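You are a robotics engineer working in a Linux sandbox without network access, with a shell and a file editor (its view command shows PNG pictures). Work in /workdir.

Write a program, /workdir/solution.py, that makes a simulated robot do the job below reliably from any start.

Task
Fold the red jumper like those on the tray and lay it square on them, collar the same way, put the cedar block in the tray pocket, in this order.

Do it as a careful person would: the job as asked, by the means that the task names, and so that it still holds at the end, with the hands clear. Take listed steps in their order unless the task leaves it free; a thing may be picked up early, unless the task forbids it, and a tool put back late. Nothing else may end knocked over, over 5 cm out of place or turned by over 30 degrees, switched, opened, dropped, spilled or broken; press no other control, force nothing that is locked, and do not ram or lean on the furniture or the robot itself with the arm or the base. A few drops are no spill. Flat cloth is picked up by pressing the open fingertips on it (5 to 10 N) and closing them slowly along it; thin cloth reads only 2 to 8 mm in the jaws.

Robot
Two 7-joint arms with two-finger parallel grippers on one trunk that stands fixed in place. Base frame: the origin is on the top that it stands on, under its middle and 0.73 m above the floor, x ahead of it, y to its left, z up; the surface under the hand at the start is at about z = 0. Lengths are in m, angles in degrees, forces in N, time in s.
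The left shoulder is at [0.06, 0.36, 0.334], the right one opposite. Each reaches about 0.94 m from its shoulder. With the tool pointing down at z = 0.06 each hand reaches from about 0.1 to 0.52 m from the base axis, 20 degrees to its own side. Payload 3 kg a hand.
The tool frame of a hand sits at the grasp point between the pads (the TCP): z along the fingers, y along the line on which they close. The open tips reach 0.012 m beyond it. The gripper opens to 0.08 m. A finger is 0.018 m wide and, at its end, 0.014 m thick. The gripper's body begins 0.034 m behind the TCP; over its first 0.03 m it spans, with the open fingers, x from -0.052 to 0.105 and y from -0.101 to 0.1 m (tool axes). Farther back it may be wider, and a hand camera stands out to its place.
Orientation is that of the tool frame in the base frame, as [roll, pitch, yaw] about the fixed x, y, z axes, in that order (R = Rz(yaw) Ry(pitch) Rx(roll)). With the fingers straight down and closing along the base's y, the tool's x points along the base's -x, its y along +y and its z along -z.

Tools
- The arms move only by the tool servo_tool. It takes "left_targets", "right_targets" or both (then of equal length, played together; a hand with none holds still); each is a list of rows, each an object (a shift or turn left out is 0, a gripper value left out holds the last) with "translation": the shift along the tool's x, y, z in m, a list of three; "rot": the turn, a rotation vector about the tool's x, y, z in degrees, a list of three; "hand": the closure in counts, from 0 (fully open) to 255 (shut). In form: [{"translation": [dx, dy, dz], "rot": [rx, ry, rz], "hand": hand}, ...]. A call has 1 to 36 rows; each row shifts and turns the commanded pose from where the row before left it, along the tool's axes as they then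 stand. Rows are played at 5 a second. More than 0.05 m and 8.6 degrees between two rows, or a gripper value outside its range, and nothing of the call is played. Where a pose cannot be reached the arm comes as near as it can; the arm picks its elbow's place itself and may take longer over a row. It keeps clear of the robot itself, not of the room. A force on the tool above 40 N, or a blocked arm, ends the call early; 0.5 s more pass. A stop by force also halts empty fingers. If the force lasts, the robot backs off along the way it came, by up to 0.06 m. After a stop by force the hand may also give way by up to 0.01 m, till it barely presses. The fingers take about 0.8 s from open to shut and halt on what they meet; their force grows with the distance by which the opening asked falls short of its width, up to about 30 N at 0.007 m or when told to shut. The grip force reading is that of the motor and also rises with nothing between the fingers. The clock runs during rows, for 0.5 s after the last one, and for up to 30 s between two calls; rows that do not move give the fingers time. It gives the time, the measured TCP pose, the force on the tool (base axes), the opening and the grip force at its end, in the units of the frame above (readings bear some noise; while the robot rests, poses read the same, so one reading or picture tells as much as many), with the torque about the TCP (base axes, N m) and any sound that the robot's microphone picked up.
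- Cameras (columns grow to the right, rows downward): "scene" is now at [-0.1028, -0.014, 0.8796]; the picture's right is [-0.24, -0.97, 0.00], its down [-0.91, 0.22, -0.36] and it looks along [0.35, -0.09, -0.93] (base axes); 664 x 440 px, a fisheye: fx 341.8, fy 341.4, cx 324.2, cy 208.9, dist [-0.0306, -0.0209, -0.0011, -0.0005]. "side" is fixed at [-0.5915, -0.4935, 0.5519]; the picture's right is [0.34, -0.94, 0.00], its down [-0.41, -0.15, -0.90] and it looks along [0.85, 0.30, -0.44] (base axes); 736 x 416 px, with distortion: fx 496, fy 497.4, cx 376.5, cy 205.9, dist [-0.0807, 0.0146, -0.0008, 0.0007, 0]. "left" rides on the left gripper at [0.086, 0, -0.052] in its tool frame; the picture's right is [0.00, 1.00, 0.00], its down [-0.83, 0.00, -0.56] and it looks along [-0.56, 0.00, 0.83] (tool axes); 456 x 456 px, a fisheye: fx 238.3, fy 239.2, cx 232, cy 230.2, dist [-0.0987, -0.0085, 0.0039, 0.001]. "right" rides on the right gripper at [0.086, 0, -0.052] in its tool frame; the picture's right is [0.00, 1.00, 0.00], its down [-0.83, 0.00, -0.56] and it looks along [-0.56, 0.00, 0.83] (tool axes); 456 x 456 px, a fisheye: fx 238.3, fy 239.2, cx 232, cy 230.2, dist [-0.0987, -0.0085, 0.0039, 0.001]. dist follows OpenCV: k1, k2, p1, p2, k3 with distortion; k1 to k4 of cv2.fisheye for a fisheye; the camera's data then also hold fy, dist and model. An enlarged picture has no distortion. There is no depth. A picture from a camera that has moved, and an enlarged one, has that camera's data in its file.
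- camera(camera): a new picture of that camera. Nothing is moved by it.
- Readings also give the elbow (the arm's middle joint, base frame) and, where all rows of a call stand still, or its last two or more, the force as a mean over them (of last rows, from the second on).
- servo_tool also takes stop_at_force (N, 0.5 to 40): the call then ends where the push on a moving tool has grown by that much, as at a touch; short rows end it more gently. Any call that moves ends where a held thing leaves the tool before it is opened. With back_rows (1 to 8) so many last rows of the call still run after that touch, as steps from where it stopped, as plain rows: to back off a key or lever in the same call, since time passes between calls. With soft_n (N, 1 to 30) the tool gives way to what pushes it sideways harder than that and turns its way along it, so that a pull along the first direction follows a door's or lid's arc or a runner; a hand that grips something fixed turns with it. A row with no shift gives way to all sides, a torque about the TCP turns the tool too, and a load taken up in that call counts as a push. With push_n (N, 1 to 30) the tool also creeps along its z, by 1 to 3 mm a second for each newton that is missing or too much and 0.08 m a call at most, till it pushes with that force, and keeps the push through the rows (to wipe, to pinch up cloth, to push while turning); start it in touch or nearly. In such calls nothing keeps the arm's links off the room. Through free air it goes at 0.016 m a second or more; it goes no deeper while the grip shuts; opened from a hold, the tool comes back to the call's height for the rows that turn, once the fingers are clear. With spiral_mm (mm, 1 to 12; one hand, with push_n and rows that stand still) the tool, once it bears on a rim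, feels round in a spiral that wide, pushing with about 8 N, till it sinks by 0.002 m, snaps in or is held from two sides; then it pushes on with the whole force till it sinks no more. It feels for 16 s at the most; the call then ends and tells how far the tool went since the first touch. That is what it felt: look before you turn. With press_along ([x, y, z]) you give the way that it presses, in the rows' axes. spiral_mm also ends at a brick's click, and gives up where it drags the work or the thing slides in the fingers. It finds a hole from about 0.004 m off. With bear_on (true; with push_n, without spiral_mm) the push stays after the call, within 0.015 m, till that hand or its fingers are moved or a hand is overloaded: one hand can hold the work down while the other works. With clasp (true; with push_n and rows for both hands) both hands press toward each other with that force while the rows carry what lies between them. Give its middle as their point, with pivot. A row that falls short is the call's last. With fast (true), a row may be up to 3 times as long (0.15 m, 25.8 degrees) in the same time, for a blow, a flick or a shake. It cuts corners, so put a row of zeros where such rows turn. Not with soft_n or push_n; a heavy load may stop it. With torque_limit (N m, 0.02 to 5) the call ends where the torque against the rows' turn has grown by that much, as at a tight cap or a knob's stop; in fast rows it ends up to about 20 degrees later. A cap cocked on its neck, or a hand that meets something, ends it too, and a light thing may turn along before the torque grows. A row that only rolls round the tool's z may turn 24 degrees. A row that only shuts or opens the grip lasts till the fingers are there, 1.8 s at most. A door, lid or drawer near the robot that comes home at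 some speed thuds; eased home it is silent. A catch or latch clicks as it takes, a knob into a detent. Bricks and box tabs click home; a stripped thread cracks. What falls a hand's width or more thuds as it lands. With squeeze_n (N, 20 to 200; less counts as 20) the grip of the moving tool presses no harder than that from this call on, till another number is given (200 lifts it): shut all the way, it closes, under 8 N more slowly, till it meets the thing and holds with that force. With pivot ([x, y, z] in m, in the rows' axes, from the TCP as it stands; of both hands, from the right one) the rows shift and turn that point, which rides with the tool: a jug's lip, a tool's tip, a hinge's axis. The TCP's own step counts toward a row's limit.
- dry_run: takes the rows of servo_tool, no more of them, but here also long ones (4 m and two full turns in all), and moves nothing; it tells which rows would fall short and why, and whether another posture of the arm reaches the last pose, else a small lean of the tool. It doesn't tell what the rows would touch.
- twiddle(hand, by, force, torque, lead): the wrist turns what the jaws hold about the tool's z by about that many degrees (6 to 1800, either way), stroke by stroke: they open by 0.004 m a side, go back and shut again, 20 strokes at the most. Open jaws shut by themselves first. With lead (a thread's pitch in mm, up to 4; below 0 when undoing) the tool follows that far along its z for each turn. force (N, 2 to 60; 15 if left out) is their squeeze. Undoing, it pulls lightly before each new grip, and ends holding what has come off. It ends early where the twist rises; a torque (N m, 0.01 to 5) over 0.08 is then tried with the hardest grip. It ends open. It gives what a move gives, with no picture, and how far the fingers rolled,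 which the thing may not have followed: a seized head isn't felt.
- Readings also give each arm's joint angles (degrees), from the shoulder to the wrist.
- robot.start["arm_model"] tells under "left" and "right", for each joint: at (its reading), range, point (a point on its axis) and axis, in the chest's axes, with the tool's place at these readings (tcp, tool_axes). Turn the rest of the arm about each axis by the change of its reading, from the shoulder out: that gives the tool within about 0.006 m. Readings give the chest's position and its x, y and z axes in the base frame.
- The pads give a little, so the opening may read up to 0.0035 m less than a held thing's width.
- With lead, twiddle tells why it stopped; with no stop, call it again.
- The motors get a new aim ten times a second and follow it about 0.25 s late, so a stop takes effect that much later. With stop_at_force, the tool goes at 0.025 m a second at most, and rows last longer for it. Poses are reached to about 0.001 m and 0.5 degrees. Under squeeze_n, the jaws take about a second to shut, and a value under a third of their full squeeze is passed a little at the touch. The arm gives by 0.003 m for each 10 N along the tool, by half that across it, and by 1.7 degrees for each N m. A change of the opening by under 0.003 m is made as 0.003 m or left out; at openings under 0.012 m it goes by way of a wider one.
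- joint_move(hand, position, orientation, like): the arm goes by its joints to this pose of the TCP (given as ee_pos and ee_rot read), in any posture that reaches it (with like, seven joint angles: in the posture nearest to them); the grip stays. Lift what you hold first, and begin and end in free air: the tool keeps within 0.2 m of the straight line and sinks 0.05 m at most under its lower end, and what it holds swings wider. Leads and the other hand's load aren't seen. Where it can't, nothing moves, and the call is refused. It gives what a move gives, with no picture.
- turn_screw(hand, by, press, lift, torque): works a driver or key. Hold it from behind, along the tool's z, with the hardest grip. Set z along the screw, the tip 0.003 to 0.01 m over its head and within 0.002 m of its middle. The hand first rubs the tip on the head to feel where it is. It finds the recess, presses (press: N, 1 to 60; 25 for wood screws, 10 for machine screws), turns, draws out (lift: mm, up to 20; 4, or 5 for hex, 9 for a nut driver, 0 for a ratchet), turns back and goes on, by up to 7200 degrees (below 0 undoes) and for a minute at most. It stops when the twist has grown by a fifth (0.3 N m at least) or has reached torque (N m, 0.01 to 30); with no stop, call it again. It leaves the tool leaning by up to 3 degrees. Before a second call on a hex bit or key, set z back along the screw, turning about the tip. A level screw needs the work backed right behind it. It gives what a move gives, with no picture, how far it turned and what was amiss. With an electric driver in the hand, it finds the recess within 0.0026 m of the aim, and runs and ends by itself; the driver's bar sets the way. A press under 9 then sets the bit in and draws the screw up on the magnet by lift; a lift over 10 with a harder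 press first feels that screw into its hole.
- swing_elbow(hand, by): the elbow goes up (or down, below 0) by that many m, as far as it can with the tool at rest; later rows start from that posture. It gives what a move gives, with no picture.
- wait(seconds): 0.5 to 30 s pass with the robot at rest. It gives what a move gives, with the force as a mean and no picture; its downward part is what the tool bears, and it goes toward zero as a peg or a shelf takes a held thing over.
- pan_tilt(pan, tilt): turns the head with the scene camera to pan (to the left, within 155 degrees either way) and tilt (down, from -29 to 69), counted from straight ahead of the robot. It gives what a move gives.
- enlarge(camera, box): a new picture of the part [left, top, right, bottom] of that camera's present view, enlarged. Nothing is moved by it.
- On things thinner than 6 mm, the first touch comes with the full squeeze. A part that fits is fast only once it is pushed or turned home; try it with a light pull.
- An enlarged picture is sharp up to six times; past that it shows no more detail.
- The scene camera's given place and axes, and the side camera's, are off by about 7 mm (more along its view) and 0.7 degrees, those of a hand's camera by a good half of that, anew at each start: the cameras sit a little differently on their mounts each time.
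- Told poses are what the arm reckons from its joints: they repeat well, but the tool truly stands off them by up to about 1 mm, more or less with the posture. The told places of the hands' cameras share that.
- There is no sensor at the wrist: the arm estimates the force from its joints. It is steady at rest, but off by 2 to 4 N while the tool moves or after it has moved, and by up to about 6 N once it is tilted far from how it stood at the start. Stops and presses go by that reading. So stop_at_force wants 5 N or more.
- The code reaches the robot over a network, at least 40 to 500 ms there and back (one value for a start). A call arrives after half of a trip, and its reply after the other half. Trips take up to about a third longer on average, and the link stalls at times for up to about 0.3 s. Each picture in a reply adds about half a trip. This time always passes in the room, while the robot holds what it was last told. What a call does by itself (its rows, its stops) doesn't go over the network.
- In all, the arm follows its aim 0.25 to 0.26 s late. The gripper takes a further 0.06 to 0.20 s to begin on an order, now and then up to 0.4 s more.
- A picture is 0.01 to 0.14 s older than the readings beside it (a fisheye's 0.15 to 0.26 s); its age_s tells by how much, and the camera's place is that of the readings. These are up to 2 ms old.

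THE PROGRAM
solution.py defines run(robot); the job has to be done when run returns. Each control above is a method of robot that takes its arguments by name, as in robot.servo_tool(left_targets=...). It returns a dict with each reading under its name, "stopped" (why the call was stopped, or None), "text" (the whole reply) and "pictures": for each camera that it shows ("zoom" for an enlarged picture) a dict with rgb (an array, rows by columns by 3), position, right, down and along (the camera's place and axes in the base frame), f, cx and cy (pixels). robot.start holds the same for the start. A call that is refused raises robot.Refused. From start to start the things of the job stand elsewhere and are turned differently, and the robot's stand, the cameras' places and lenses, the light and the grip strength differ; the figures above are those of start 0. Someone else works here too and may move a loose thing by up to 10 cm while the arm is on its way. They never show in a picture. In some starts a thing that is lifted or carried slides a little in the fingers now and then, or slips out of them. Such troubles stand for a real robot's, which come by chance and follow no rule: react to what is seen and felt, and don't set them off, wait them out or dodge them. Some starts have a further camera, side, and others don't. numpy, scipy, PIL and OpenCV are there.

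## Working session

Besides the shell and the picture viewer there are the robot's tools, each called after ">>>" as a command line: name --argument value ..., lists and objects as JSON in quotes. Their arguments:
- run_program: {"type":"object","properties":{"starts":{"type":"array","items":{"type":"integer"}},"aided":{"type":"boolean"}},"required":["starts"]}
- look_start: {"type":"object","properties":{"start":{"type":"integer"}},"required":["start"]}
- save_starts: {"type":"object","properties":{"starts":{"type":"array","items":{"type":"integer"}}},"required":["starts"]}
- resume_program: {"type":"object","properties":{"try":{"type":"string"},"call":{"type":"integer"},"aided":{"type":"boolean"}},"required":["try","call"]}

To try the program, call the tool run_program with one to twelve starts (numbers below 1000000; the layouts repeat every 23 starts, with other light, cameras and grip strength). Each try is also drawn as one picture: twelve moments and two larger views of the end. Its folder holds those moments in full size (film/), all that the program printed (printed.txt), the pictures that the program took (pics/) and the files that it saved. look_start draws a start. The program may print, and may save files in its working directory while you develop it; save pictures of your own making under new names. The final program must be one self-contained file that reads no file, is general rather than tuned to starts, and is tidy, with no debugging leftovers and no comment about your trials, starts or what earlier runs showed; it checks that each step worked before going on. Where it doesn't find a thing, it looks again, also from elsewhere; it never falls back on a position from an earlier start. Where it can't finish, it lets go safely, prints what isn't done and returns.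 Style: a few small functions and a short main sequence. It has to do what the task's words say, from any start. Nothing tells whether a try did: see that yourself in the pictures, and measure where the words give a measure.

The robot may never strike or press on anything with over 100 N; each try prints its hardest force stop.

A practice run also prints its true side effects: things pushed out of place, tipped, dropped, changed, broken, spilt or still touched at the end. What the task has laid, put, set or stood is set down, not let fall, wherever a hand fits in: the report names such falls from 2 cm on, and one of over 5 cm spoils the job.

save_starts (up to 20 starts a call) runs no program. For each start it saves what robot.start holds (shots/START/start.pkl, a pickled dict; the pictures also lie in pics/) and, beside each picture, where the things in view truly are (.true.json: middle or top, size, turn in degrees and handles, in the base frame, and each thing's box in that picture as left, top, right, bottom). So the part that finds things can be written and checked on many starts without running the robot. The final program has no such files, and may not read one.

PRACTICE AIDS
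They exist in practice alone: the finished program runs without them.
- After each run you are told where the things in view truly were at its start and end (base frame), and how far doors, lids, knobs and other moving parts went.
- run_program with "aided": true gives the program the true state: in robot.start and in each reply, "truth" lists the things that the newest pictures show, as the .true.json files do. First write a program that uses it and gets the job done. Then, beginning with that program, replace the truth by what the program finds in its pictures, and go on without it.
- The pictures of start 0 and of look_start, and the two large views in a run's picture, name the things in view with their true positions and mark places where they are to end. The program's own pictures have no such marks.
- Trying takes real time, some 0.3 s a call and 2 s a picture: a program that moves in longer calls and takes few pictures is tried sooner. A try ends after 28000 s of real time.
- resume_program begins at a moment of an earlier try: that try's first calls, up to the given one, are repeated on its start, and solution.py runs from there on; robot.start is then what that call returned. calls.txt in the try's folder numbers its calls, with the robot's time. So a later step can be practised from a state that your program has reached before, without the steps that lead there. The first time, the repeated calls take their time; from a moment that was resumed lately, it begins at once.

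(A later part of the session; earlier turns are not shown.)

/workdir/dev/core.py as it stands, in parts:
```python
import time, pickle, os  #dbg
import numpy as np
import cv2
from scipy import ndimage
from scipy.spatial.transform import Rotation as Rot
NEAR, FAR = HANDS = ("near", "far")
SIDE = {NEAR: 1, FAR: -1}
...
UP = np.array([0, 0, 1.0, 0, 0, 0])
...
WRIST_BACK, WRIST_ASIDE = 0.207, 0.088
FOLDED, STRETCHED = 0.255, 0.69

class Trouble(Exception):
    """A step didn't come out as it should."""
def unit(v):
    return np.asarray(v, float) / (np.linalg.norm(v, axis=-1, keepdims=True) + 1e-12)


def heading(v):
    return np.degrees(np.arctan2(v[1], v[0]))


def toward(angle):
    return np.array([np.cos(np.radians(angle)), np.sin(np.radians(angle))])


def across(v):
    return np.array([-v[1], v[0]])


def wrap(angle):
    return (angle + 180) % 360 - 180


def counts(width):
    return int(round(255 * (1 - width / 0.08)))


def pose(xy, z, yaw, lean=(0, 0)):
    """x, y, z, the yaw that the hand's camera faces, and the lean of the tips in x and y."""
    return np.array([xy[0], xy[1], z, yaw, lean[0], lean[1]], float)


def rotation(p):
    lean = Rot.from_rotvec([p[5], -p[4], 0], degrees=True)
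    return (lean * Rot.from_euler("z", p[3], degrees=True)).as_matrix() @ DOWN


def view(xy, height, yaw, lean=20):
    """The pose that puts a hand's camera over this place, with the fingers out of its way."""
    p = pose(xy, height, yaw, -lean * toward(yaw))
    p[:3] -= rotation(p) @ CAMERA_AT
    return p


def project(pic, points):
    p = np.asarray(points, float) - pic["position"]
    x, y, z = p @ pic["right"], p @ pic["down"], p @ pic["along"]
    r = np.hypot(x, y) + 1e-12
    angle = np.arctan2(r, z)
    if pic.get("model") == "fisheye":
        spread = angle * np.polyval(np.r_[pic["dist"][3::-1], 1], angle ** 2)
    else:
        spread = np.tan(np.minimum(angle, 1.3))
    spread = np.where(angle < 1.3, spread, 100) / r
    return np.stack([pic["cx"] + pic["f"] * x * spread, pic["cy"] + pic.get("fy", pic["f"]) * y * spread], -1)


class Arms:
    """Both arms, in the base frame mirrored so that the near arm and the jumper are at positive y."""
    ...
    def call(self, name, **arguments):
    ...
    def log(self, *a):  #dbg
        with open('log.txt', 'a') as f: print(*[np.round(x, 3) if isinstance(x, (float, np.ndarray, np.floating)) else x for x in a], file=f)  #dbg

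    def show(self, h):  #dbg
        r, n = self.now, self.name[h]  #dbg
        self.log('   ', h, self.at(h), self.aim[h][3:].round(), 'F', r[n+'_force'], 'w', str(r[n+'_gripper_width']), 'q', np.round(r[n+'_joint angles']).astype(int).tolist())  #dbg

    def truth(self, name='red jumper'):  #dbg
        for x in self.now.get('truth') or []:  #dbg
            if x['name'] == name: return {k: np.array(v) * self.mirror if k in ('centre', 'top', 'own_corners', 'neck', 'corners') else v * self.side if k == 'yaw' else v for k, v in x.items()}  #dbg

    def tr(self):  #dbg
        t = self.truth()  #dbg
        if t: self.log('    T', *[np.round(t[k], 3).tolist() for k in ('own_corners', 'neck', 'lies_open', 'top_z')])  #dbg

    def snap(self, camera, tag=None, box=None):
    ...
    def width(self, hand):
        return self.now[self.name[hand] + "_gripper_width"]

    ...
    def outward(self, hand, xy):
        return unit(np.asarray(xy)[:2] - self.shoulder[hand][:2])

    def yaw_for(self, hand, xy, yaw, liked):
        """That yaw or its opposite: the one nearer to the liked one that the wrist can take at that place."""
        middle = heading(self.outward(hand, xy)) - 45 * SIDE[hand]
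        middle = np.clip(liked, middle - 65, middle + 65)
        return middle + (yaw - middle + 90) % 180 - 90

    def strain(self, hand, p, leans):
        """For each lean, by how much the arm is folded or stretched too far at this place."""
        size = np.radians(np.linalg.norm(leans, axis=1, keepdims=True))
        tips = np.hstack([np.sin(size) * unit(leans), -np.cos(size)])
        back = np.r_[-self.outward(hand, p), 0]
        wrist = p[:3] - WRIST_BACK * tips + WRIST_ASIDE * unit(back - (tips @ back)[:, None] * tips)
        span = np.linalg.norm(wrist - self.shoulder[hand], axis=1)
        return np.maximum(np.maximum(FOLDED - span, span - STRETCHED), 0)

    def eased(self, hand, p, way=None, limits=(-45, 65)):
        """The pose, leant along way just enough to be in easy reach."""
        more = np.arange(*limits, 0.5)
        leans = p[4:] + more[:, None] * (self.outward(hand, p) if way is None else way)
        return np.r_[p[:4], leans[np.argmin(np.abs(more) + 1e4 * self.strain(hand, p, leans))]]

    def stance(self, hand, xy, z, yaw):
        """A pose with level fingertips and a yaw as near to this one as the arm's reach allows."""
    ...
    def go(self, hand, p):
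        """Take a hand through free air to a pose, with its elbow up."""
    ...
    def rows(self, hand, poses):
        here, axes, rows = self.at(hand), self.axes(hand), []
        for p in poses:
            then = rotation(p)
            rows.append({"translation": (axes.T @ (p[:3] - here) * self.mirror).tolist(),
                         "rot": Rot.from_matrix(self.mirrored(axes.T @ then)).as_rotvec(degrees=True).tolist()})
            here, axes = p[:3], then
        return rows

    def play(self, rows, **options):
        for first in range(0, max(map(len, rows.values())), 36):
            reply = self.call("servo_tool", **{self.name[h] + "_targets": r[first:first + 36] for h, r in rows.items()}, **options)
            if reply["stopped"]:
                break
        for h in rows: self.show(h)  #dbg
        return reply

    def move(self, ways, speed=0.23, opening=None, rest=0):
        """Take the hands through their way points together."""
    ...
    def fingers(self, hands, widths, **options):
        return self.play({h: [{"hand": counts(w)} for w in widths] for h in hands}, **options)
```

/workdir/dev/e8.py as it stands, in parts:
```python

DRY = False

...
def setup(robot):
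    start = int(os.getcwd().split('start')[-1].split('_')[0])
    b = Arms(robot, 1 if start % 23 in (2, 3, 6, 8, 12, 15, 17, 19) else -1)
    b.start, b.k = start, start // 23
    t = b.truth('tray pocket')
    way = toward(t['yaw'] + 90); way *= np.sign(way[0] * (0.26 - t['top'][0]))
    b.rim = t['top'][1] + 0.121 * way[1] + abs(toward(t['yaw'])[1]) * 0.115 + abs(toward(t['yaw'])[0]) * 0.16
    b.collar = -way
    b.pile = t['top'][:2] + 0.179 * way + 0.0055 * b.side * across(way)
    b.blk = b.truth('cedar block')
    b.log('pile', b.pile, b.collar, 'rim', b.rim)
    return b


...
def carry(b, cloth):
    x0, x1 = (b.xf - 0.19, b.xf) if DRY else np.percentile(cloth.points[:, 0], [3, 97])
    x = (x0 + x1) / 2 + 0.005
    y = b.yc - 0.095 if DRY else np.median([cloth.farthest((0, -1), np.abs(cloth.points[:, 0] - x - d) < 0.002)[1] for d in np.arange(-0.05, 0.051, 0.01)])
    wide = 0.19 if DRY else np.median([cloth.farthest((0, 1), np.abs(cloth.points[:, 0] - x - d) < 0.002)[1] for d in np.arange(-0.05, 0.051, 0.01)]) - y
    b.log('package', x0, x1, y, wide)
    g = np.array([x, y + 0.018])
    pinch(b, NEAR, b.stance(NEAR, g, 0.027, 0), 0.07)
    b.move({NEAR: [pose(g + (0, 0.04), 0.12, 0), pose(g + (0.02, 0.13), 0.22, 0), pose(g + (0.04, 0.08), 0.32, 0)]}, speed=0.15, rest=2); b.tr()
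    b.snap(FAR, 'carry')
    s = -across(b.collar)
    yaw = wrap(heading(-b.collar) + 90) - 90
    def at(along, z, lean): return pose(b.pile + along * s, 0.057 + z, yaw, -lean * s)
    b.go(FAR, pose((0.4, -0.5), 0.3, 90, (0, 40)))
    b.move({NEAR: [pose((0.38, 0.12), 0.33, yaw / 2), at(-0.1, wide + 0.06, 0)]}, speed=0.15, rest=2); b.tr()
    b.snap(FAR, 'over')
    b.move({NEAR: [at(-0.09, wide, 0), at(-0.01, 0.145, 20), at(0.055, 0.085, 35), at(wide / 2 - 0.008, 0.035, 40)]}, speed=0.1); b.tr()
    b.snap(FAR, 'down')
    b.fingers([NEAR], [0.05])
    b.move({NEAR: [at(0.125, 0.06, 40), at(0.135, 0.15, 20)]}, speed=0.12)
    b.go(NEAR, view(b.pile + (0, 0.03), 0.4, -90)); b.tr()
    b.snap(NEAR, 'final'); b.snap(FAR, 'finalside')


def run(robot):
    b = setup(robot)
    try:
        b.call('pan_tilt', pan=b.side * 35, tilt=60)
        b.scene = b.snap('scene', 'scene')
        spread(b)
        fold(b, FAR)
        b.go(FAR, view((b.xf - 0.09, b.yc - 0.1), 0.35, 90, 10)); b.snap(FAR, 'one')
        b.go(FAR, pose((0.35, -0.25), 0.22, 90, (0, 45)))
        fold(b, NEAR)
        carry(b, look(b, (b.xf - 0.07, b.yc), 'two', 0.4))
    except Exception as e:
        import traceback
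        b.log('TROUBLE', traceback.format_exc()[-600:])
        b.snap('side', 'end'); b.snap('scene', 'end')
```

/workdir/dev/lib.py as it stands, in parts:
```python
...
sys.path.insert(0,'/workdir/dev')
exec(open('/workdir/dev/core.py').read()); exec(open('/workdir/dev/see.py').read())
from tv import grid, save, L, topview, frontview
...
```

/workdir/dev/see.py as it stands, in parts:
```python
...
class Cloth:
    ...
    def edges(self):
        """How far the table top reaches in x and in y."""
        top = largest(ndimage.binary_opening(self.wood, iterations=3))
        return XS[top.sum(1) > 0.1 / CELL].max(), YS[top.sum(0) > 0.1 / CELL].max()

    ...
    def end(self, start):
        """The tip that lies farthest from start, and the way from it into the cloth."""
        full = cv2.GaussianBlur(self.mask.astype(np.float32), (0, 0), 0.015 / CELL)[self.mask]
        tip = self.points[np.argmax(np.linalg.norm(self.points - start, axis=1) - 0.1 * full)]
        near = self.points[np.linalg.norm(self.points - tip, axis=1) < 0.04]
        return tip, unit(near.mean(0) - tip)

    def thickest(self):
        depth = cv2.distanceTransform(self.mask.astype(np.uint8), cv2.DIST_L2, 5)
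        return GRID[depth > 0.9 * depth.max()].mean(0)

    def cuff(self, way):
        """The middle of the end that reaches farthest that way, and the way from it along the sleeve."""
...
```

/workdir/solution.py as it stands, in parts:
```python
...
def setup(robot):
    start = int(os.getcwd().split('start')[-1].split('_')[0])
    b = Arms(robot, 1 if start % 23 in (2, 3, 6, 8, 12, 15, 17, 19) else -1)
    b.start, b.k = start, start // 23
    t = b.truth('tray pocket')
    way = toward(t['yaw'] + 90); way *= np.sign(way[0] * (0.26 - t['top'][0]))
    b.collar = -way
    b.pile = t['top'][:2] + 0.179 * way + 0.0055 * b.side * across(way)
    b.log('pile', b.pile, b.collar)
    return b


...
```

```bash
cd /workdir; cp dev/core.py dev/core_v3.py; python3 - <<'E'
s=open('dev/core.py').read()
s=s.replace('''FOLDED, STRETCHED = 0.255, 0.69''','''UPPER_ARM, FOREARM = 0.3266, 0.3928
FOLDED, STRETCHED, ELBOW_BACK = 0.25, 0.69, 1.88''')
s=s.replace('''        """For each lean, by how much the arm is folded or stretched too far at this place."""''','''        """For each lean, by how much the arm is folded, stretched or tipped back too far at this place."""''')
s=s.replace('''        return np.maximum(np.maximum(FOLDED - span, span - STRETCHED), 0)''','''        rise = np.arcsin((wrist[:, 2] - self.shoulder[hand][2]) / span)
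        rise += np.arccos(np.clip((UPPER_ARM ** 2 + span ** 2 - FOREARM ** 2) / (2 * UPPER_ARM * span), -1, 1))
        return np.max([FOLDED - span, span - STRETCHED, 0.2 * (rise - ELBOW_BACK), 0 * span], axis=0)''')
s=s.replace("limits=(-45, 65)","limits=(-60, 65)")
s=s.replace("""'q', np.round(r[n+'_joint angles']).astype(int).tolist())""","""'q', np.round(r[n+'_joint angles']).astype(int).tolist(), 'elb', np.round(self.mirror * r[n+'_elbow'], 2), 'ELBOWBACK' * (r[n+'_elbow'][0] < -0.07))""")
s=s.replace("import numpy as np\n","import numpy as np\nnp.set_printoptions(suppress=True)  #dbg\n",1)
open('dev/core.py','w').write(s)
E
cat > dev/e9.py <<'E'


DRY = False
PILE_TOP = 0.057


def low(z):
    return max(z, 0.09) if DRY else z


def pinch(b, spots, width=0.04, floor=0.0):
    for h, p in spots.items():
        b.go(h, p + 0.09 * UP)
    if DRY:
        b.move({h: [p + UP * (0.07 if p[1] > 0.45 else 0.01)] for h, p in spots.items()}, opening=width)
        return b.fingers(list(spots), [0])
    for attempt in range(2):
        b.move({h: [p] for h, p in spots.items()}, opening=width)
        b.play({h: [{"translation": [0, 0, 0]}] * (5 + 3 * attempt) for h in spots}, push_n=6)
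        bare = {h: b.at(h)[2] < floor + 0.0138 - 0.0008 * attempt for h in spots}
        r = b.play({h: [{"translation": [0, 0, -0.003 * bare[h]]}, {"hand": counts(width * 0.6)}, {"hand": counts(width * 0.3)}, {"hand": 255}] for h in spots})
        if r['stopped']:
            b.fingers(list(spots), [0])
        spots = {h: p for h, p in spots.items() if b.width(h) < 0.001}
        if not spots:
            return
        b.log('MISSED', list(spots))
        b.move({h: [p + 0.03 * UP] for h, p in spots.items()}, opening=width)
    raise Trouble('missed')


def let_go(b, hands, width=0.035):
    b.fingers(hands, [width])
    b.move({h: [b.aim[h] + 0.09 * UP] for h in hands})


def look(b, xy, tag, height=0.42, z=0.003):
    b.go(NEAR, view(xy, height, 0))
    b.tr()
    return Cloth(b.snap(NEAR, tag), z, beyond=-0.3)


def zoom(b, point, half, tag):
    pic = b.scene
    u, v = project(pic, point)
    h = pic['f'] * half / np.linalg.norm(np.array(point) - pic['position'])
    H, W = pic['rgb'].shape[:2]
    return b.snap('scene', tag, [max(u - h, 0), max(v - h, 0), min(u + h, W), min(v + h, H)])


def setup(robot):
    start = int(os.getcwd().split('start')[-1].split('_')[0])
    b = Arms(robot, 1 if start % 23 in (2, 3, 6, 8, 12, 15, 17, 19) else -1)
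    b.start, b.k = start, start // 23
    t = b.truth('tray pocket')
    way = toward(t['yaw'] + 90); way *= np.sign(way[0] * (0.26 - t['top'][0]))
    b.collar = -way
    b.cx = np.sign(b.collar[0])
    side = across(b.collar) * b.cx
    centre = t['top'][:2] + 0.121 * way
    b.rim = (centre + 0.115 * side + 0.16 * b.collar * b.cx)[1]
    b.pile = t['top'][:2] + 0.179 * way + 0.0055 * b.side * across(way)
    b.blk = b.truth('cedar block')
    b.log('pile', b.pile, b.collar, 'rim', b.rim)
    return b


def park(b):
    p = b.blk['centre'][:2]
    yaw = b.yaw_for(FAR, p, b.blk['yaw'], 45)
    b.go(FAR, view(p, 0.25, yaw)); b.snap(FAR, 'block')
    t = b.truth('cedar block'); p = t['centre'][:2]; yaw = b.yaw_for(FAR, p, t['yaw'], 45)
    b.move({FAR: [pose(p, 0.1, yaw), pose(p, 0.018, yaw)]}, opening=0.06); b.fingers([FAR], [0])
    b.move({FAR: [b.aim[FAR] + 0.15 * UP]})
    q = b.stance(FAR, np.array([b.edge - 0.06, -0.38]), 0.019, 0)
    b.go(FAR, q + 0.15 * UP); b.move({FAR: [q]})
    let_go(b, [FAR], 0.06)


def chain(*w):
    return {h: [p[h] for p in w] for h in w[0]}


def spread(b):
    cx = b.cx
    b.go(FAR, pose((0.4, -0.15), 0.25, 90))
    cloth = look(b, (0.25, 0.6), 'heap', 0.45)
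    b.edge, b.end = cloth.edges()
    b.log('edges', b.edge, b.end)
    if b.blk['centre'][0] > 0.15:
        park(b)
    X, Y = min(0.44, b.edge - 0.06), max(0.2, b.rim + 0.08)
    cloth = Cloth(cloth.pic, 0.01, 0.3)
    tip, d = cloth.end(cloth.thickest())
    g = tip + 0.012 * d
    flipped = min((heading(d) + 90) % 180 + 90, heading(b.outward(NEAR, g)) + 110)
    p = pose(g, 0.019, flipped)
    if b.strain(NEAR, p, p[None, 4:])[0] > 0.02:
        p = b.stance(NEAR, g, 0.019, b.yaw_for(NEAR, g, heading(d), 45))
    else:
        p = b.eased(NEAR, p, toward(flipped), (-35, 15))
    pinch(b, {NEAR: p}, 0.05)
    yaw = (-75 if cx > 0 else 50) if p[3] > 120 else (90 if cx > 0 else -130)
    b.move({NEAR: [pose(g + (0.05, -0.03), 0.25, min(p[3], 140)), pose((X + 0.04, 0.52), 0.62, (yaw + min(p[3], 140)) / 2), pose((X, Y - 0.02), 0.77, yaw)]}, rest=3); b.tr()
    b.go(FAR, pose((X - 0.03, Y - 0.33), 0.36, 85, (0, 50)))
    b.snap(FAR, 'hang')
    off = wrap(heading(b.truth()['neck'][:2] - b.at(NEAR)[:2]) - (-10 if cx > 0 else 190)) if not DRY else 0
    b.log('neck off', off)
    if abs(off) > 20:
        yaw = np.clip(wrap(yaw - off + 35) - 35, -170, 100)
        b.move({NEAR: [pose(b.aim[NEAR], 0.77, yaw)]}, rest=3); b.tr()
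        b.snap(FAR, 'hang')
    b.move({NEAR: [pose((X + 0.02, Y + 0.41), 0.42, yaw)]}, speed=0.2); b.tr()
    b.go(FAR, view((X - 0.02, Y - 0.06), 0.3, 90, 5))
    cloth = Cloth(b.snap(FAR, 'trail'), 0.008, b.rim)
    g, d = (np.array([X, Y]), toward(90)) if DRY else cloth.cuff((0, -1))
    b.log('cuff', g, d)
    pinch(b, {FAR: b.stance(FAR, g, 0.019, b.yaw_for(FAR, g, heading(d), 90))}, 0.05)
    b.yc = max(b.rim + 0.15, 0.27) if cx > 0 else 0.29
    b.xf = b.edge - (0.075 if cx > 0 else 0.215)
    def both(ahead, z, half=0.33, lean=0, over=0):
        x = b.xf + cx * ahead
        return {NEAR: pose((x, b.yc + half), low(z), yaw, (lean, 0)), FAR: pose((x, b.yc - half), max(low(z), over), 90, (lean, 15))}
    b.move({NEAR: [pose((X, 0.66), 0.42, yaw), pose((X - 0.02, b.yc + 0.33), 0.40, yaw)],
            FAR: [pose((X, 0.14), 0.25, 90, (0, 15)), pose((X - 0.02, b.yc - 0.33), 0.40, 90, (0, 20))]})
    b.move(chain(both(-0.31, 0.36)), rest=2); b.tr()
    wall, over = (30, 0) if cx > 0 else (0, 0.1)
    b.move(chain(both(-0.27, 0.27), both(-0.05, 0.115, lean=wall * 0.6, over=0.115), both(0.04, 0.055, lean=wall, over=over)), speed=0.15); b.tr()
    return both


class Frame:
    def __init__(self, origin, along):
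        self.origin, self.along = origin, unit(along)
        self.side = across(self.along) * np.sign(self.along[0])
        self.turn = heading(self.side) - 90

    def at(self, u, v):
        return self.origin + u * self.side + v * self.along

    def of(self, points):
        return (points - self.origin) @ np.array([self.side, self.along]).T


def ends(uv, u):
    return np.percentile(uv[np.abs(uv[:, 0] - u) < 0.015, 1], [1, 99])


def survey(b, f, tag):
    cloth = look(b, f.at(0, 0.09), tag)
    if DRY:
        return f, 0.2, 0.25, cloth
    for _ in range(2):
        uv = f.of(cloth.points)
        (a0, a1), (b0, b1) = ends(uv, -0.07), ends(uv, 0.07)
        hem = uv[(uv[:, 1] > (a1 + b1) / 2 - 0.035) & (np.abs(uv[:, 0]) < 0.19), 0]
        left, right = np.percentile(hem, [1, 99])
        f = Frame(f.at((left + right) / 2, (a0 + b0) / 2), f.along - f.side * (b0 + b1 - a0 - a1) / 2 / 0.14)
    b.log('survey', f.origin, 'turn', f.turn, 'length', a1 - a0, b1 - b0, 'wide', right - left)
    return f, (a1 + b1 - a0 - b0) / 2, right - left, cloth


def level_hem(b, f, length):
    spots = {h: b.stance(h, f.at(SIDE[h] * 0.098, length - 0.012), 0.019, f.turn - 90 * SIDE[h]) for h in HANDS}
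    pinch(b, spots, 0.036)
    def both(v, z):
        return {h: pose(f.at(SIDE[h] * 0.098, v), low(z), spots[h][3], (20 * (f.at(0, v)[0] > b.edge - 0.11 and b.cx > 0), -8 * SIDE[h])) for h in HANDS}
    b.move(chain(both(0.13, 0.115), both(0.04, 0.175), both(0.0, 0.145), both(0.075, 0.105), both(0.135, 0.03)), speed=0.13); b.tr()
    let_go(b, HANDS, 0.03)


def take_cuff(b, f, cloth, h):
    s = SIDE[h]
    g, d = (f.at(s * 0.32, 0.0 if h == NEAR or b.cx > 0 else 0.06), f.side) if DRY else cloth.cuff(s * f.side)
    floor = PILE_TOP if np.abs(g - b.pile).max() < 0.1 else 0
    if floor and not DRY:
        g, d = Cloth(cloth.pic, floor + 0.005, -0.3).cuff(s * f.side)
    b.log('cuff', h, g, d, floor)
    pinch(b, {h: b.stance(h, g, floor + 0.019, b.yaw_for(h, g, heading(d), -90 * b.cx if h == NEAR else 90))}, 0.05, floor)


def fold(b, f, h, hug):
    s, yaw = SIDE[h], b.aim[h][3]
    turn = np.clip(yaw + 120 * s * b.cx, *((-170, 85) if h == NEAR else (-40, 250))) - yaw
    if not hug:
        turn *= 0.6
    def at(u, v, z, part):
        xy = f.at(s * u, v)
        p = b.eased(h, pose(xy, low(z), yaw + part * turn, (25 * (xy[0] > b.edge - 0.06 and b.cx > 0), 0)))
        p[:3] -= 0.012 * rotation(p)[:, 2]
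        return p
    way = [at(0.26, -0.02, 0.13, 0.1), at(0.1, -0.03, 0.205, 0.4), at(-0.065, -0.035, 0.18, 0.6)]
    b.move({h: way}, speed=0.15); b.tr()
    zoom(b, [*f.at(0, 0.07), 0], 0.22, 'peel')
    way = [at(-0.1, 0.05, 0.125, 0.8), at(-0.085, 0.12, 0.07, 1), at(-0.07, 0.14, 0.025, 1)] if hug else [at(-0.09, -0.02, 0.12, 0.8), at(-0.06, 0.0, 0.03, 1)]
    b.move({h: way}, speed=0.12); b.tr()
    let_go(b, [h], 0.03)


def pair(b, middle, z, half, side, liked, stiff=1.0):
    leans = np.mgrid[-55:56:2.5, -40:41:2.5].reshape(2, -1).T
    poses = {h: pose(middle + SIDE[h] * half * side, z, heading(side) - 180 * (h == NEAR), -10 * SIDE[h] * side) for h in HANDS}
    cost = np.linalg.norm((leans - liked) * (stiff, 1), axis=1) + 1e4 * sum(b.strain(h, p, leans + p[4:]) for h, p in poses.items())
    return {h: p + np.r_[0, 0, 0, 0, leans[np.argmin(cost)]] for h, p in poses.items()}


def carry(b, f, hug, width):
    cloth = look(b, f.at(0, 0.09), 'two', z=0.012)
    top, bottom, mid, wide = 0.16, -0.028, 0.0, 0.19
    if not DRY:
        uv = f.of(cloth.points)
        top = (ends(uv, -0.065)[1] + ends(uv, 0.065)[1]) / 2
        bottom = ends(uv, 0)[0]
        left, right = np.percentile(uv[(uv[:, 1] > 0.09) & (uv[:, 1] < 0.14), 0], [1, 99])
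        mid, wide = (left + right) / 2, right - left
    b.log('package', top, bottom, mid, wide)
    half, v = 0.074, top + 0.004 - width / 2
    spots = {h: b.stance(h, f.at(mid + SIDE[h] * half, v), 0.032, f.turn - 90 * SIDE[h]) for h in HANDS}
    for h in HANDS:
        spots[h][4:] += -10 * SIDE[h] * f.side - 6 * f.along
    pinch(b, spots, width)
    def over(v, z): return pair(b, f.at(mid, v), z, half, f.side, (0, 0))
    b.move(chain(over(v - 0.03, 0.1), over(v - 0.07, 0.2), over(v - 0.05, 0.29 if hug else 0.4)), speed=0.13, rest=1); b.tr()
    b.snap('side', 'carry'); zoom(b, [*f.at(0, 0.07), 0.2], 0.25, 'carryscene')
    c, side = b.collar, across(b.collar) * b.cx
    H = min(top - bottom, 0.19) - 0.012
    def at(along, z, lean, stiff=1.0): return pair(b, b.pile + along * c, PILE_TOP + z, half, side, -lean * c * (b.cx > 0), stiff)
    if hug:
        b.move(chain(at(0.04 * b.cx - 0.04, 0.24, 20), at(-0.085, H + 0.035, 45)), speed=0.15, rest=2)
    else:
        b.move(chain(at(0.04, 0.34, 20), at(0.03, 0.28, 25), at(-0.085, H + 0.025, 45)), speed=0.13, rest=2)
    b.tr(); b.snap('side', 'over')
    b.move(chain(at(-0.085, H, 45), at(-0.01, 0.86 * H, 42), at(0.05, 0.55 * H, 40, 1.5), at(H - 0.09, 0.042, 35, 2)), speed=0.1); b.tr()
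    b.snap('side', 'down')
    b.fingers(HANDS, [0.035])
    b.move(chain(at(H - 0.06, 0.045, 35, 2), at(H - 0.05, 0.13, 30)), speed=0.1)
    b.go(FAR, view(b.pile + (0.1, -0.3), 0.25, 110, -20))
    b.go(NEAR, view(b.pile + (0.02, 0.02), 0.38, -90)); b.tr()
    b.snap(NEAR, 'final'); b.snap(FAR, 'finalside'); b.snap('side', 'end')


def run(robot):
    b = setup(robot)
    try:
        b.call('pan_tilt', pan=b.side * 35, tilt=60)
        b.scene = b.snap('scene', 'scene')
        hold, hug = b.k % 3 == 1, b.k % 3 != 2
        both = spread(b)
        f = Frame(np.array([b.xf, b.yc]), np.array([-b.cx, 0]))
        aside = {FAR: pose((0.42, -0.12), 0.22, 90, (0, 30)), NEAR: pose((0.36, 0.68), 0.22, -90 * b.cx)}
        if hold:
            cloth = Cloth(zoom(b, [*f.at(0, 0.07), 0], 0.3, 'Tlay'), beyond=-0.3)
            t = b.truth()
            if not DRY:
                f = Frame(np.array([t['neck'][0] + b.cx * 0.155, t['own_corners'][2:, 1].mean()]), f.along)
            b.log('frame', f.origin)
            fold(b, f, FAR, hug); b.go(FAR, aside[FAR])
            fold(b, f, NEAR, hug)
        else:
            down = both(0, 0.025, 0.325)
            down[FAR][4:] = 0
            if b.cx < 0:
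                down[FAR][:3] = (b.pile[0] - 0.03, b.yc - 0.32, low(PILE_TOP + 0.025)) if b.yc - 0.32 < b.pile[1] + 0.06 else (b.xf + 0.03, b.rim + 0.04, low(0.025))
            b.move(chain(down), speed=0.12)
            let_go(b, HANDS)
            b.go(FAR, aside[FAR])
            f, length, wide, cloth = survey(b, f, 'Tlay')
            level_hem(b, f, length)
            b.go(FAR, aside[FAR])
            cloth = look(b, f.at(0, 0.07), 'hem')
            b.go(NEAR, aside[NEAR])
            take_cuff(b, f, cloth, FAR); fold(b, f, FAR, hug); b.go(FAR, aside[FAR])
            zoom(b, [*f.at(0, 0.07), 0], 0.22, 'one')
            take_cuff(b, f, cloth, NEAR); fold(b, f, NEAR, hug)
        carry(b, f, hug, 0.075 if hold else 0.055)
    except Exception as e:
        import traceback
        b.log('TROUBLE', traceback.format_exc()[-600:])
        b.snap('side', 'end'); b.snap('scene', 'end')
E
cat > dev/chk.sh <<'E'
# chk.sh RUN : troubles in the logs
for d in $(ls -d /workdir/runs/$1_* | sort -t t -k3 -n); do echo "## $(basename $d) calls $(grep -c '^\[' $d/log.txt)"; grep -E "REFUSED|reach|leant|stopped|MISSED|Trouble|Error|ELBOWBACK|thud|slip|left the" $d/log.txt | cut -c1-${2:-230} | head -${3:-8}; done
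E
cat dev/core.py dev/see.py dev/e9.py | sed 's/^DRY = False/DRY = True/' > solution.py; python3 -c "import ast;ast.parse(open('solution.py').read())"
```

```text
(no output)
```

>>> run_program --starts '[0,10,16,2,8,12,28,26,31,55,52]' --aided true

```text
start 0: the program ran to its end; ended at 46 s after 24 calls; force stops 1, the hardest at 40 N; side effects: none; picture: runs/015_start0/film.png
truly, at the start (base frame, m): red jumper middle [0.144, -0.689, 0.023], its own corners (two of the hem, then the upper outer ends) [[0.121, -0.622, 0.003], [0.22, -0.787, 0.003], [0.138, -0.76, 0.035], [0.118, -0.665, 0.001]], the middle of its top edge [0.207, -0.698, 0.004], 19% lying open; cedar block middle [0.006, -0.122, 0.011], turned 39.0 degrees; tray pocket top [0.372, -0.019, 0.006], turned -111.0 degrees; knitwear tray middle [0.259, 0.025, 0.015], turned -111.0 degrees
truly, at the end (base frame, m): red jumper middle [0.144, -0.689, 0.023], its own corners (two of the hem, then the upper outer ends) [[0.121, -0.622, 0.003], [0.22, -0.787, 0.003], [0.138, -0.76, 0.035], [0.118, -0.665, 0.001]], the middle of its top edge [0.207, -0.698, 0.004], 19% lying open; cedar block middle [0.006, -0.122, 0.011], turned 39.0 degrees; tray pocket top [0.372, -0.019, 0.006], turned -111.0 degrees; knitwear tray middle [0.259, 0.025, 0.015], turned -111.0 degrees; folded cream jumper middle [0.208, 0.046, 0.019], turned -113.0 degrees; folded grey jumper middle [0.203, 0.041, 0.044], turned -110.0 degrees

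start 10: the program ran to its end; ended at 49 s after 23 calls; force stops 1, the hardest at 40 N; side effects: none; picture: runs/015_start10/film.png
truly, at the start (base frame, m): red jumper middle [0.112, -0.597, 0.023], its own corners (two of the hem, then the upper outer ends) [[0.058, -0.552, 0.003], [0.228, -0.642, 0.003], [0.143, -0.661, 0.035], [0.078, -0.59, 0.001]], the middle of its top edge [0.17, -0.572, 0.004], 19% lying open; cedar block middle [0.033, -0.135, 0.011], turned 132.0 degrees; tray pocket top [0.365, 0.146, 0.006], turned -64.0 degrees
truly, at the end (base frame, m): red jumper middle [0.112, -0.597, 0.023], its own corners (two of the hem, then the upper outer ends) [[0.058, -0.552, 0.003], [0.228, -0.642, 0.003], [0.143, -0.661, 0.035], [0.078, -0.59, 0.001]], the middle of its top edge [0.17, -0.572, 0.004], 19% lying open; cedar block middle [0.033, -0.135, 0.011], turned 132.0 degrees; tray pocket top [0.365, 0.146, 0.006], turned -64.0 degrees; knitwear tray middle [0.256, 0.092, 0.015], turned -64.0 degrees; folded grey jumper middle [0.206, 0.062, 0.044], turned -63.0 degrees; folded cream jumper middle [0.205, 0.08, 0.019], turned -65.0 degrees

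start 16: the program ran to its end; ended at 50 s after 24 calls; force stops 1, the hardest at 44 N; side effects: none; picture: runs/015_start16/film.png
truly, at the start (base frame, m): red jumper middle [0.064, -0.64, 0.023], its own corners (two of the hem, then the upper outer ends) [[0.052, -0.571, 0.003], [0.123, -0.749, 0.003], [0.046, -0.71, 0.035], [0.042, -0.613, 0.001]], the middle of its top edge [0.124, -0.659, 0.004], 18% lying open; cedar block middle [-0.004, -0.185, 0.011], turned 127.0 degrees; tray pocket top [0.388, -0.046, 0.006], turned -78.0 degrees
truly, at the end (base frame, m): red jumper middle [0.064, -0.64, 0.023], its own corners (two of the hem, then the upper outer ends) [[0.052, -0.571, 0.003], [0.123, -0.749, 0.003], [0.046, -0.71, 0.035], [0.042, -0.613, 0.001]], the middle of its top edge [0.124, -0.659, 0.004], 18% lying open; cedar block middle [-0.004, -0.185, 0.011], turned 127.0 degrees; tray pocket top [0.388, -0.046, 0.006], turned -78.0 degrees; knitwear tray middle [0.269, -0.071, 0.015], turned -78.0 degrees; folded cream jumper middle [0.215, -0.068, 0.019], turned -79.0 degrees; folded grey jumper middle [0.214, -0.089, 0.044], turned -77.0 degrees

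start 2: the program ran to its end; ended at 105 s after 52 calls; force stops 0; side effects: none; picture: runs/015_start2/film.png
truly, at the start (base frame, m): red jumper middle [0.268, 0.689, 0.023], its own corners (two of the hem, then the upper outer ends) [[0.296, 0.624, 0.003], [0.183, 0.78, 0.003], [0.268, 0.76, 0.035], [0.296, 0.668, 0.001]], the middle of its top edge [0.204, 0.692, 0.004], 18% lying open; cedar block middle [0.408, 0.178, 0.011], turned -119.0 degrees; tray pocket top [0.141, -0.059, 0.006], turned 96.0 degrees; folded grey jumper middle [0.319, -0.034, 0.044], turned 98.0 degrees; folded cream jumper middle [0.317, -0.048, 0.019], turned 95.0 degrees
truly, at the end (base frame, m): red jumper middle [0.268, 0.689, 0.023], its own corners (two of the hem, then the upper outer ends) [[0.296, 0.624, 0.003], [0.183, 0.78, 0.003], [0.268, 0.76, 0.035], [0.296, 0.668, 0.001]], the middle of its top edge [0.204, 0.692, 0.004], 18% lying open; cedar block middle [0.417, -0.379, 0.011], turned -180.0 degrees; tray pocket top [0.141, -0.059, 0.006], turned 96.0 degrees; folded grey jumper middle [0.319, -0.034, 0.044], turned 98.0 degrees; folded cream jumper middle [0.317, -0.048, 0.019], turned 95.0 degrees; knitwear tray middle [0.262, -0.046, 0.015], turned 96.0 degrees

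start 8: the program ran to its end; ended at 74 s after 40 calls; force stops 0; side effects: none; picture: runs/015_start8/film.png
truly, at the start (base frame, m): red jumper middle [0.258, 0.582, 0.023], its own corners (two of the hem, then the upper outer ends) [[0.291, 0.521, 0.003], [0.166, 0.667, 0.003], [0.252, 0.654, 0.035], [0.287, 0.564, 0.001]], the middle of its top edge [0.194, 0.581, 0.004], 19% lying open; cedar block middle [0.339, 0.055, 0.011], turned 35.0 degrees; tray pocket top [0.112, -0.125, 0.006], turned 88.0 degrees; folded grey jumper middle [0.291, -0.126, 0.044], turned 89.0 degrees; folded cream jumper middle [0.284, -0.133, 0.019], turned 87.0 degrees
truly, at the end (base frame, m): red jumper middle [0.258, 0.582, 0.023], its own corners (two of the hem, then the upper outer ends) [[0.291, 0.521, 0.003], [0.166, 0.667, 0.003], [0.252, 0.654, 0.035], [0.287, 0.564, 0.001]], the middle of its top edge [0.194, 0.581, 0.004], 19% lying open; cedar block middle [0.356, -0.38, 0.011], turned 0.0 degrees; tray pocket top [0.112, -0.125, 0.006], turned 88.0 degrees; folded grey jumper middle [0.291, -0.126, 0.044], turned 89.0 degrees; folded cream jumper middle [0.284, -0.133, 0.019], turned 87.0 degrees; knitwear tray middle [0.233, -0.129, 0.015], turned 88.0 degrees

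start 12: the program ran to its end; ended at 108 s after 52 calls; force stops 0; side effects: none; picture: runs/015_start12/film.png
truly, at the start (base frame, m): red jumper middle [0.232, 0.577, 0.023], its own corners (two of the hem, then the upper outer ends) [[0.287, 0.534, 0.003], [0.114, 0.618, 0.003], [0.198, 0.64, 0.035], [0.266, 0.572, 0.001]], the middle of its top edge [0.174, 0.551, 0.004], 19% lying open; cedar block middle [0.37, 0.164, 0.011], turned 79.0 degrees; tray pocket top [0.134, -0.065, 0.006], turned 85.0 degrees; folded grey jumper middle [0.313, -0.076, 0.044], turned 86.0 degrees; folded cream jumper middle [0.304, -0.083, 0.019], turned 83.0 degrees; knitwear tray middle [0.255, -0.076, 0.015], turned 85.0 degrees
truly, at the end (base frame, m): red jumper middle [0.232, 0.577, 0.023], its own corners (two of the hem, then the upper outer ends) [[0.287, 0.534, 0.003], [0.114, 0.618, 0.003], [0.198, 0.64, 0.035], [0.266, 0.572, 0.001]], the middle of its top edge [0.174, 0.551, 0.004], 19% lying open; cedar block middle [0.414, 0.253, 0.011], turned 79.0 degrees; tray pocket top [0.134, -0.065, 0.006], turned 85.0 degrees; folded grey jumper middle [0.313, -0.076, 0.044], turned 86.0 degrees; knitwear tray middle [0.255, -0.076, 0.015], turned 85.0 degrees; folded cream jumper middle [0.304, -0.083, 0.019], turned 83.0 degrees

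start 28: the program ran to its end; ended at 47 s after 25 calls; force stops 1, the hardest at 40 N; side effects: none; picture: runs/015_start28/film.png
truly, at the start (base frame, m): red jumper middle [0.126, -0.657, 0.023], its own corners (two of the hem, then the upper outer ends) [[0.093, -0.595, 0.003], [0.217, -0.742, 0.003], [0.131, -0.729, 0.035], [0.097, -0.638, 0.001]], the middle of its top edge [0.189, -0.656, 0.004], 19% lying open; cedar block middle [0.004, -0.183, 0.011], turned 82.0 degrees; tray pocket top [0.383, -0.029, 0.006], turned -93.0 degrees; knitwear tray middle [0.262, -0.023, 0.015], turned -93.0 degrees; folded grey jumper middle [0.204, -0.025, 0.044], turned -92.0 degrees; folded cream jumper middle [0.213, -0.017, 0.019], turned -95.0 degrees
truly, at the end (base frame, m): red jumper middle [0.126, -0.657, 0.023], its own corners (two of the hem, then the upper outer ends) [[0.093, -0.595, 0.003], [0.217, -0.742, 0.003], [0.131, -0.729, 0.035], [0.097, -0.638, 0.001]], the middle of its top edge [0.189, -0.656, 0.004], 19% lying open; cedar block middle [0.004, -0.183, 0.011], turned 82.0 degrees; tray pocket top [0.383, -0.029, 0.006], turned -93.0 degrees; knitwear tray middle [0.262, -0.023, 0.015], turned -93.0 degrees; yarn swift leaflet middle [0.528, -0.07, -0.174], turned -90.0 degrees; folded cream jumper middle [0.213, -0.017, 0.019], turned -95.0 degrees; folded grey jumper middle [0.204, -0.025, 0.044], turned -92.0 degrees

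start 26: the program ran to its end; ended at 65 s after 33 calls; force stops 0; side effects: none; picture: runs/015_start26/film.png
truly, at the start (base frame, m): red jumper middle [0.287, 0.67, 0.023], its own corners (two of the hem, then the upper outer ends) [[0.311, 0.604, 0.003], [0.208, 0.766, 0.003], [0.291, 0.741, 0.035], [0.313, 0.647, 0.001]], the middle of its top edge [0.223, 0.677, 0.004], 19% lying open; cedar block middle [0.371, 0.134, 0.011], turned 21.0 degrees; tray pocket top [0.12, -0.032, 0.006], turned 83.0 degrees; folded grey jumper middle [0.299, -0.048, 0.044], turned 84.0 degrees; folded cream jumper middle [0.291, -0.055, 0.019], turned 82.0 degrees; knitwear tray middle [0.241, -0.046, 0.015], turned 83.0 degrees
truly, at the end (base frame, m): red jumper middle [0.287, 0.67, 0.023], its own corners (two of the hem, then the upper outer ends) [[0.311, 0.604, 0.003], [0.208, 0.766, 0.003], [0.291, 0.741, 0.035], [0.313, 0.647, 0.001]], the middle of its top edge [0.223, 0.677, 0.004], 19% lying open; cedar block middle [0.401, -0.38, 0.011], turned -1.0 degrees; tray pocket top [0.12, -0.032, 0.006], turned 83.0 degrees; folded grey jumper middle [0.299, -0.048, 0.044], turned 84.0 degrees; knitwear tray middle [0.241, -0.046, 0.015], turned 83.0 degrees; folded cream jumper middle [0.291, -0.055, 0.019], turned 82.0 degrees

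start 31: the program ran to its end; ended at 62 s after 33 calls; force stops 0; side effects: none; picture: runs/015_start31/film.png
truly, at the start (base frame, m): red jumper middle [0.258, 0.582, 0.023], its own corners (two of the hem, then the upper outer ends) [[0.291, 0.521, 0.003], [0.166, 0.667, 0.003], [0.252, 0.654, 0.035], [0.287, 0.564, 0.001]], the middle of its top edge [0.194, 0.581, 0.004], 19% lying open; cedar block middle [0.339, 0.055, 0.011], turned 35.0 degrees; tray pocket top [0.112, -0.125, 0.006], turned 88.0 degrees; folded grey jumper middle [0.291, -0.126, 0.044], turned 89.0 degrees
truly, at the end (base frame, m): red jumper middle [0.258, 0.582, 0.023], its own corners (two of the hem, then the upper outer ends) [[0.291, 0.521, 0.003], [0.166, 0.667, 0.003], [0.252, 0.654, 0.035], [0.287, 0.564, 0.001]], the middle of its top edge [0.194, 0.581, 0.004], 19% lying open; cedar block middle [0.365, -0.379, 0.011], turned 0.0 degrees; tray pocket top [0.112, -0.125, 0.006], turned 88.0 degrees; folded grey jumper middle [0.291, -0.126, 0.044], turned 89.0 degrees; knitwear tray middle [0.233, -0.129, 0.015], turned 88.0 degrees; folded cream jumper middle [0.284, -0.133, 0.019], turned 87.0 degrees; skein peg middle [0.103, 0.36, -0.257], turned 90.0 degrees

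start 55: the program ran to its end; ended at 49 s after 23 calls; force stops 1, the hardest at 40 N; side effects: none; picture: runs/015_start55/film.png
truly, at the start (base frame, m): red jumper middle [0.181, -0.647, 0.023], its own corners (two of the hem, then the upper outer ends) [[0.169, -0.578, 0.003], [0.24, -0.756, 0.003], [0.163, -0.717, 0.035], [0.159, -0.62, 0.001]], the middle of its top edge [0.241, -0.666, 0.004], 19% lying open; cedar block middle [0.031, -0.15, 0.011], turned 177.0 degrees; tray pocket top [0.35, 0.006, 0.006], turned -91.0 degrees; knitwear tray middle [0.229, 0.007, 0.015], turned -91.0 degrees; folded grey jumper middle [0.171, 0.002, 0.044], turned -89.0 degrees; folded cream jumper middle [0.177, 0.01, 0.019], turned -92.0 degrees
truly, at the end (base frame, m): red jumper middle [0.181, -0.647, 0.023], its own corners (two of the hem, then the upper outer ends) [[0.169, -0.578, 0.003], [0.24, -0.756, 0.003], [0.163, -0.717, 0.035], [0.159, -0.62, 0.001]], the middle of its top edge [0.241, -0.666, 0.004], 19% lying open; cedar block middle [0.031, -0.15, 0.011], turned 177.0 degrees; tray pocket top [0.35, 0.006, 0.006], turned -91.0 degrees; knitwear tray middle [0.229, 0.007, 0.015], turned -91.0 degrees; folded cream jumper middle [0.177, 0.01, 0.019], turned -92.0 degrees; folded grey jumper middle [0.171, 0.002, 0.044], turned -89.0 degrees

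start 52: the program ran to its end; ended at 19 s after 12 calls; force stops 0; side effects: cedar was dropped, not set down; cedar block was let fall 13 cm into its place; picture: runs/015_start52/film.png
truly, at the start (base frame, m): red jumper middle [0.278, 0.681, 0.023], its own corners (two of the hem, then the upper outer ends) [[0.302, 0.615, 0.003], [0.199, 0.777, 0.003], [0.282, 0.752, 0.035], [0.304, 0.658, 0.001]], the middle of its top edge [0.215, 0.688, 0.004], 19% lying open; cedar block middle [0.404, 0.185, 0.011], turned 87.0 degrees; tray pocket top [0.151, -0.033, 0.006], turned 86.0 degrees; folded grey jumper middle [0.33, -0.039, 0.044], turned 88.0 degrees; folded cream jumper middle [0.321, -0.046, 0.019], turned 85.0 degrees
truly, at the end (base frame, m): red jumper middle [0.278, 0.681, 0.023], its own corners (two of the hem, then the upper outer ends) [[0.302, 0.615, 0.003], [0.199, 0.777, 0.003], [0.282, 0.752, 0.035], [0.304, 0.658, 0.001]], the middle of its top edge [0.215, 0.688, 0.004], 19% lying open; cedar block middle [0.345, 0.187, 0.011], turned 81.0 degrees; tray pocket top [0.151, -0.033, 0.006], turned 86.0 degrees; folded grey jumper middle [0.33, -0.039, 0.044], turned 88.0 degrees; folded cream jumper middle [0.321, -0.046, 0.019], turned 85.0 degrees; knitwear tray middle [0.272, -0.041, 0.015], turned 86.0 degrees
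```

```bash
cd /workdir; bash dev/chk.sh 015
```

```text
## 015_start0 calls 18
    near [0.238 0.62  0.359] [-75.  -9. -14.] F [0.4, -1.5, -0.9] w 0.0 q [-6, -44, -41, 142, -21, 91, -106] elb [-0.12  0.4   0.61] ELBOWBACK
[22] servo_tool real 1 sim 45.6 stopped in row 2 (left hand): the force on the tool passed its limit at 40 N (the readings are from after the  
    raise Trouble(reply["stopped"] or "a hand fell short")
<run_path>.Trouble: stopped in row 2 (left hand): the force on the tool passed its limit at 40 N (the readings are from after the stop); the commanded pose is now the measured one
## 015_start2 calls 43
[50] servo_tool real 4 sim 103.9  ['right hand out of reach, approached as far as the arm can: row 13 (row 13: the arm would meet the other arm; short by 0.012 m and 2.0 degrees)']
    raise Trouble(reply["stopped"] or "a hand fell short")
<run_path>.Trouble: a hand fell short
## 015_start8 calls 32
[38] servo_tool real 3 sim 73.8 stopped in row 3 (left hand): the arm was blocked (arm near the other arm); the commanded pose is now the meas 
    raise Trouble(reply["stopped"] or "a hand fell short")
<run_path>.Trouble: stopped in row 3 (left hand): the arm was blocked (arm near the other arm); the commanded pose is now the measured one
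## 015_start10 calls 17
[21] servo_tool real 5 sim 48.1 stopped in row 19 (right hand): the force on the tool passed its limit at 40 N (the readings are from after th 
    raise Trouble(reply["stopped"] or "a hand fell short")
<run_path>.Trouble: stopped in row 19 (right hand): the force on the tool passed its limit at 40 N (the readings are from after the stop); the commanded pose is now the measured one
## 015_start12 calls 43
[50] servo_tool real 4 sim 107.5  ['right hand out of reach, approached as far as the arm can: row 13 (row 13: the arm would meet the other arm; short by 0.008 m and 1.0 degrees)']
    raise Trouble(reply["stopped"] or "a hand fell short")
<run_path>.Trouble: a hand fell short
## 015_start16 calls 18
    near [0.242 0.63  0.359] [-75.  -8. -11.] F [-0.6, -0.9, 1.9] w 0.0 q [-13, -41, -36, 143, -18, 86, -110] elb [-0.1   0.37  0.62] ELBOWBACK
[22] servo_tool real 2 sim 48.9 stopped in row 3 (left hand): the force on the tool passed its limit at 44 N (the readings are from after the  
    raise Trouble(reply["stopped"] or "a hand fell short")
<run_path>.Trouble: stopped in row 3 (left hand): the force on the tool passed its limit at 44 N (the readings are from after the stop); the commanded pose is now the measured one
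## 015_start26 calls 25
[31] servo_tool real 5 sim 64.7  ['right hand out of reach, approached as far as the arm can: row 13 (row 13: the arm would meet the other arm; short by 0.019 m and 3.0 degrees)']
    raise Trouble(reply["stopped"] or "a hand fell short")
<run_path>.Trouble: a hand fell short
## 015_start28 calls 18
    near [0.239 0.626 0.361] [-75.  -8. -12.] F [-1.3, -0.7, 1.2] w 0.0 q [-3, -46, -43, 142, -24, 91, -104] elb [-0.13  0.41  0.59] ELBOWBACK
[23] servo_tool real 1 sim 46.3 stopped in row 3 (left hand): the force on the tool passed its limit at 40 N (the readings are from after the  
    raise Trouble(reply["stopped"] or "a hand fell short")
<run_path>.Trouble: stopped in row 3 (left hand): the force on the tool passed its limit at 40 N (the readings are from after the stop); the commanded pose is now the measured one
## 015_start31 calls 25
[31] servo_tool real 3 sim 61.6  ['right hand out of reach, approached as far as the arm can: row 11 (row 11: the arm would meet the other arm; short by 0.028 m and 4.0 degrees)']
    raise Trouble(reply["stopped"] or "a hand fell short")
<run_path>.Trouble: a hand fell short
## 015_start52 calls 7
[10] servo_tool real 3 sim 18.1 stopped in row 5 (right hand): the held thing left the tool; the commanded pose is now the measured one ['heard: thud']
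    raise Trouble(reply["stopped"] or "a hand fell short")
<run_path>.Trouble: stopped in row 5 (right hand): the held thing left the tool; the commanded pose is now the measured one
## 015_start55 calls 17
    near [0.251 0.6   0.36 ] [-75. -12. -14.] F [1.6, -0.3, -1.5] w 0.0 q [-1, -45, -42, 142, -21, 93, -101] elb [-0.12  0.41  0.6 ] ELBOWBACK
[21] servo_tool real 5 sim 47.9 stopped in row 19 (left hand): the force on the tool passed its limit at 40 N (the readings are from after the 
    raise Trouble(reply["stopped"] or "a hand fell short")
<run_path>.Trouble: stopped in row 19 (left hand): the force on the tool passed its limit at 40 N (the readings are from after the stop); the commanded pose is now the measured one
```

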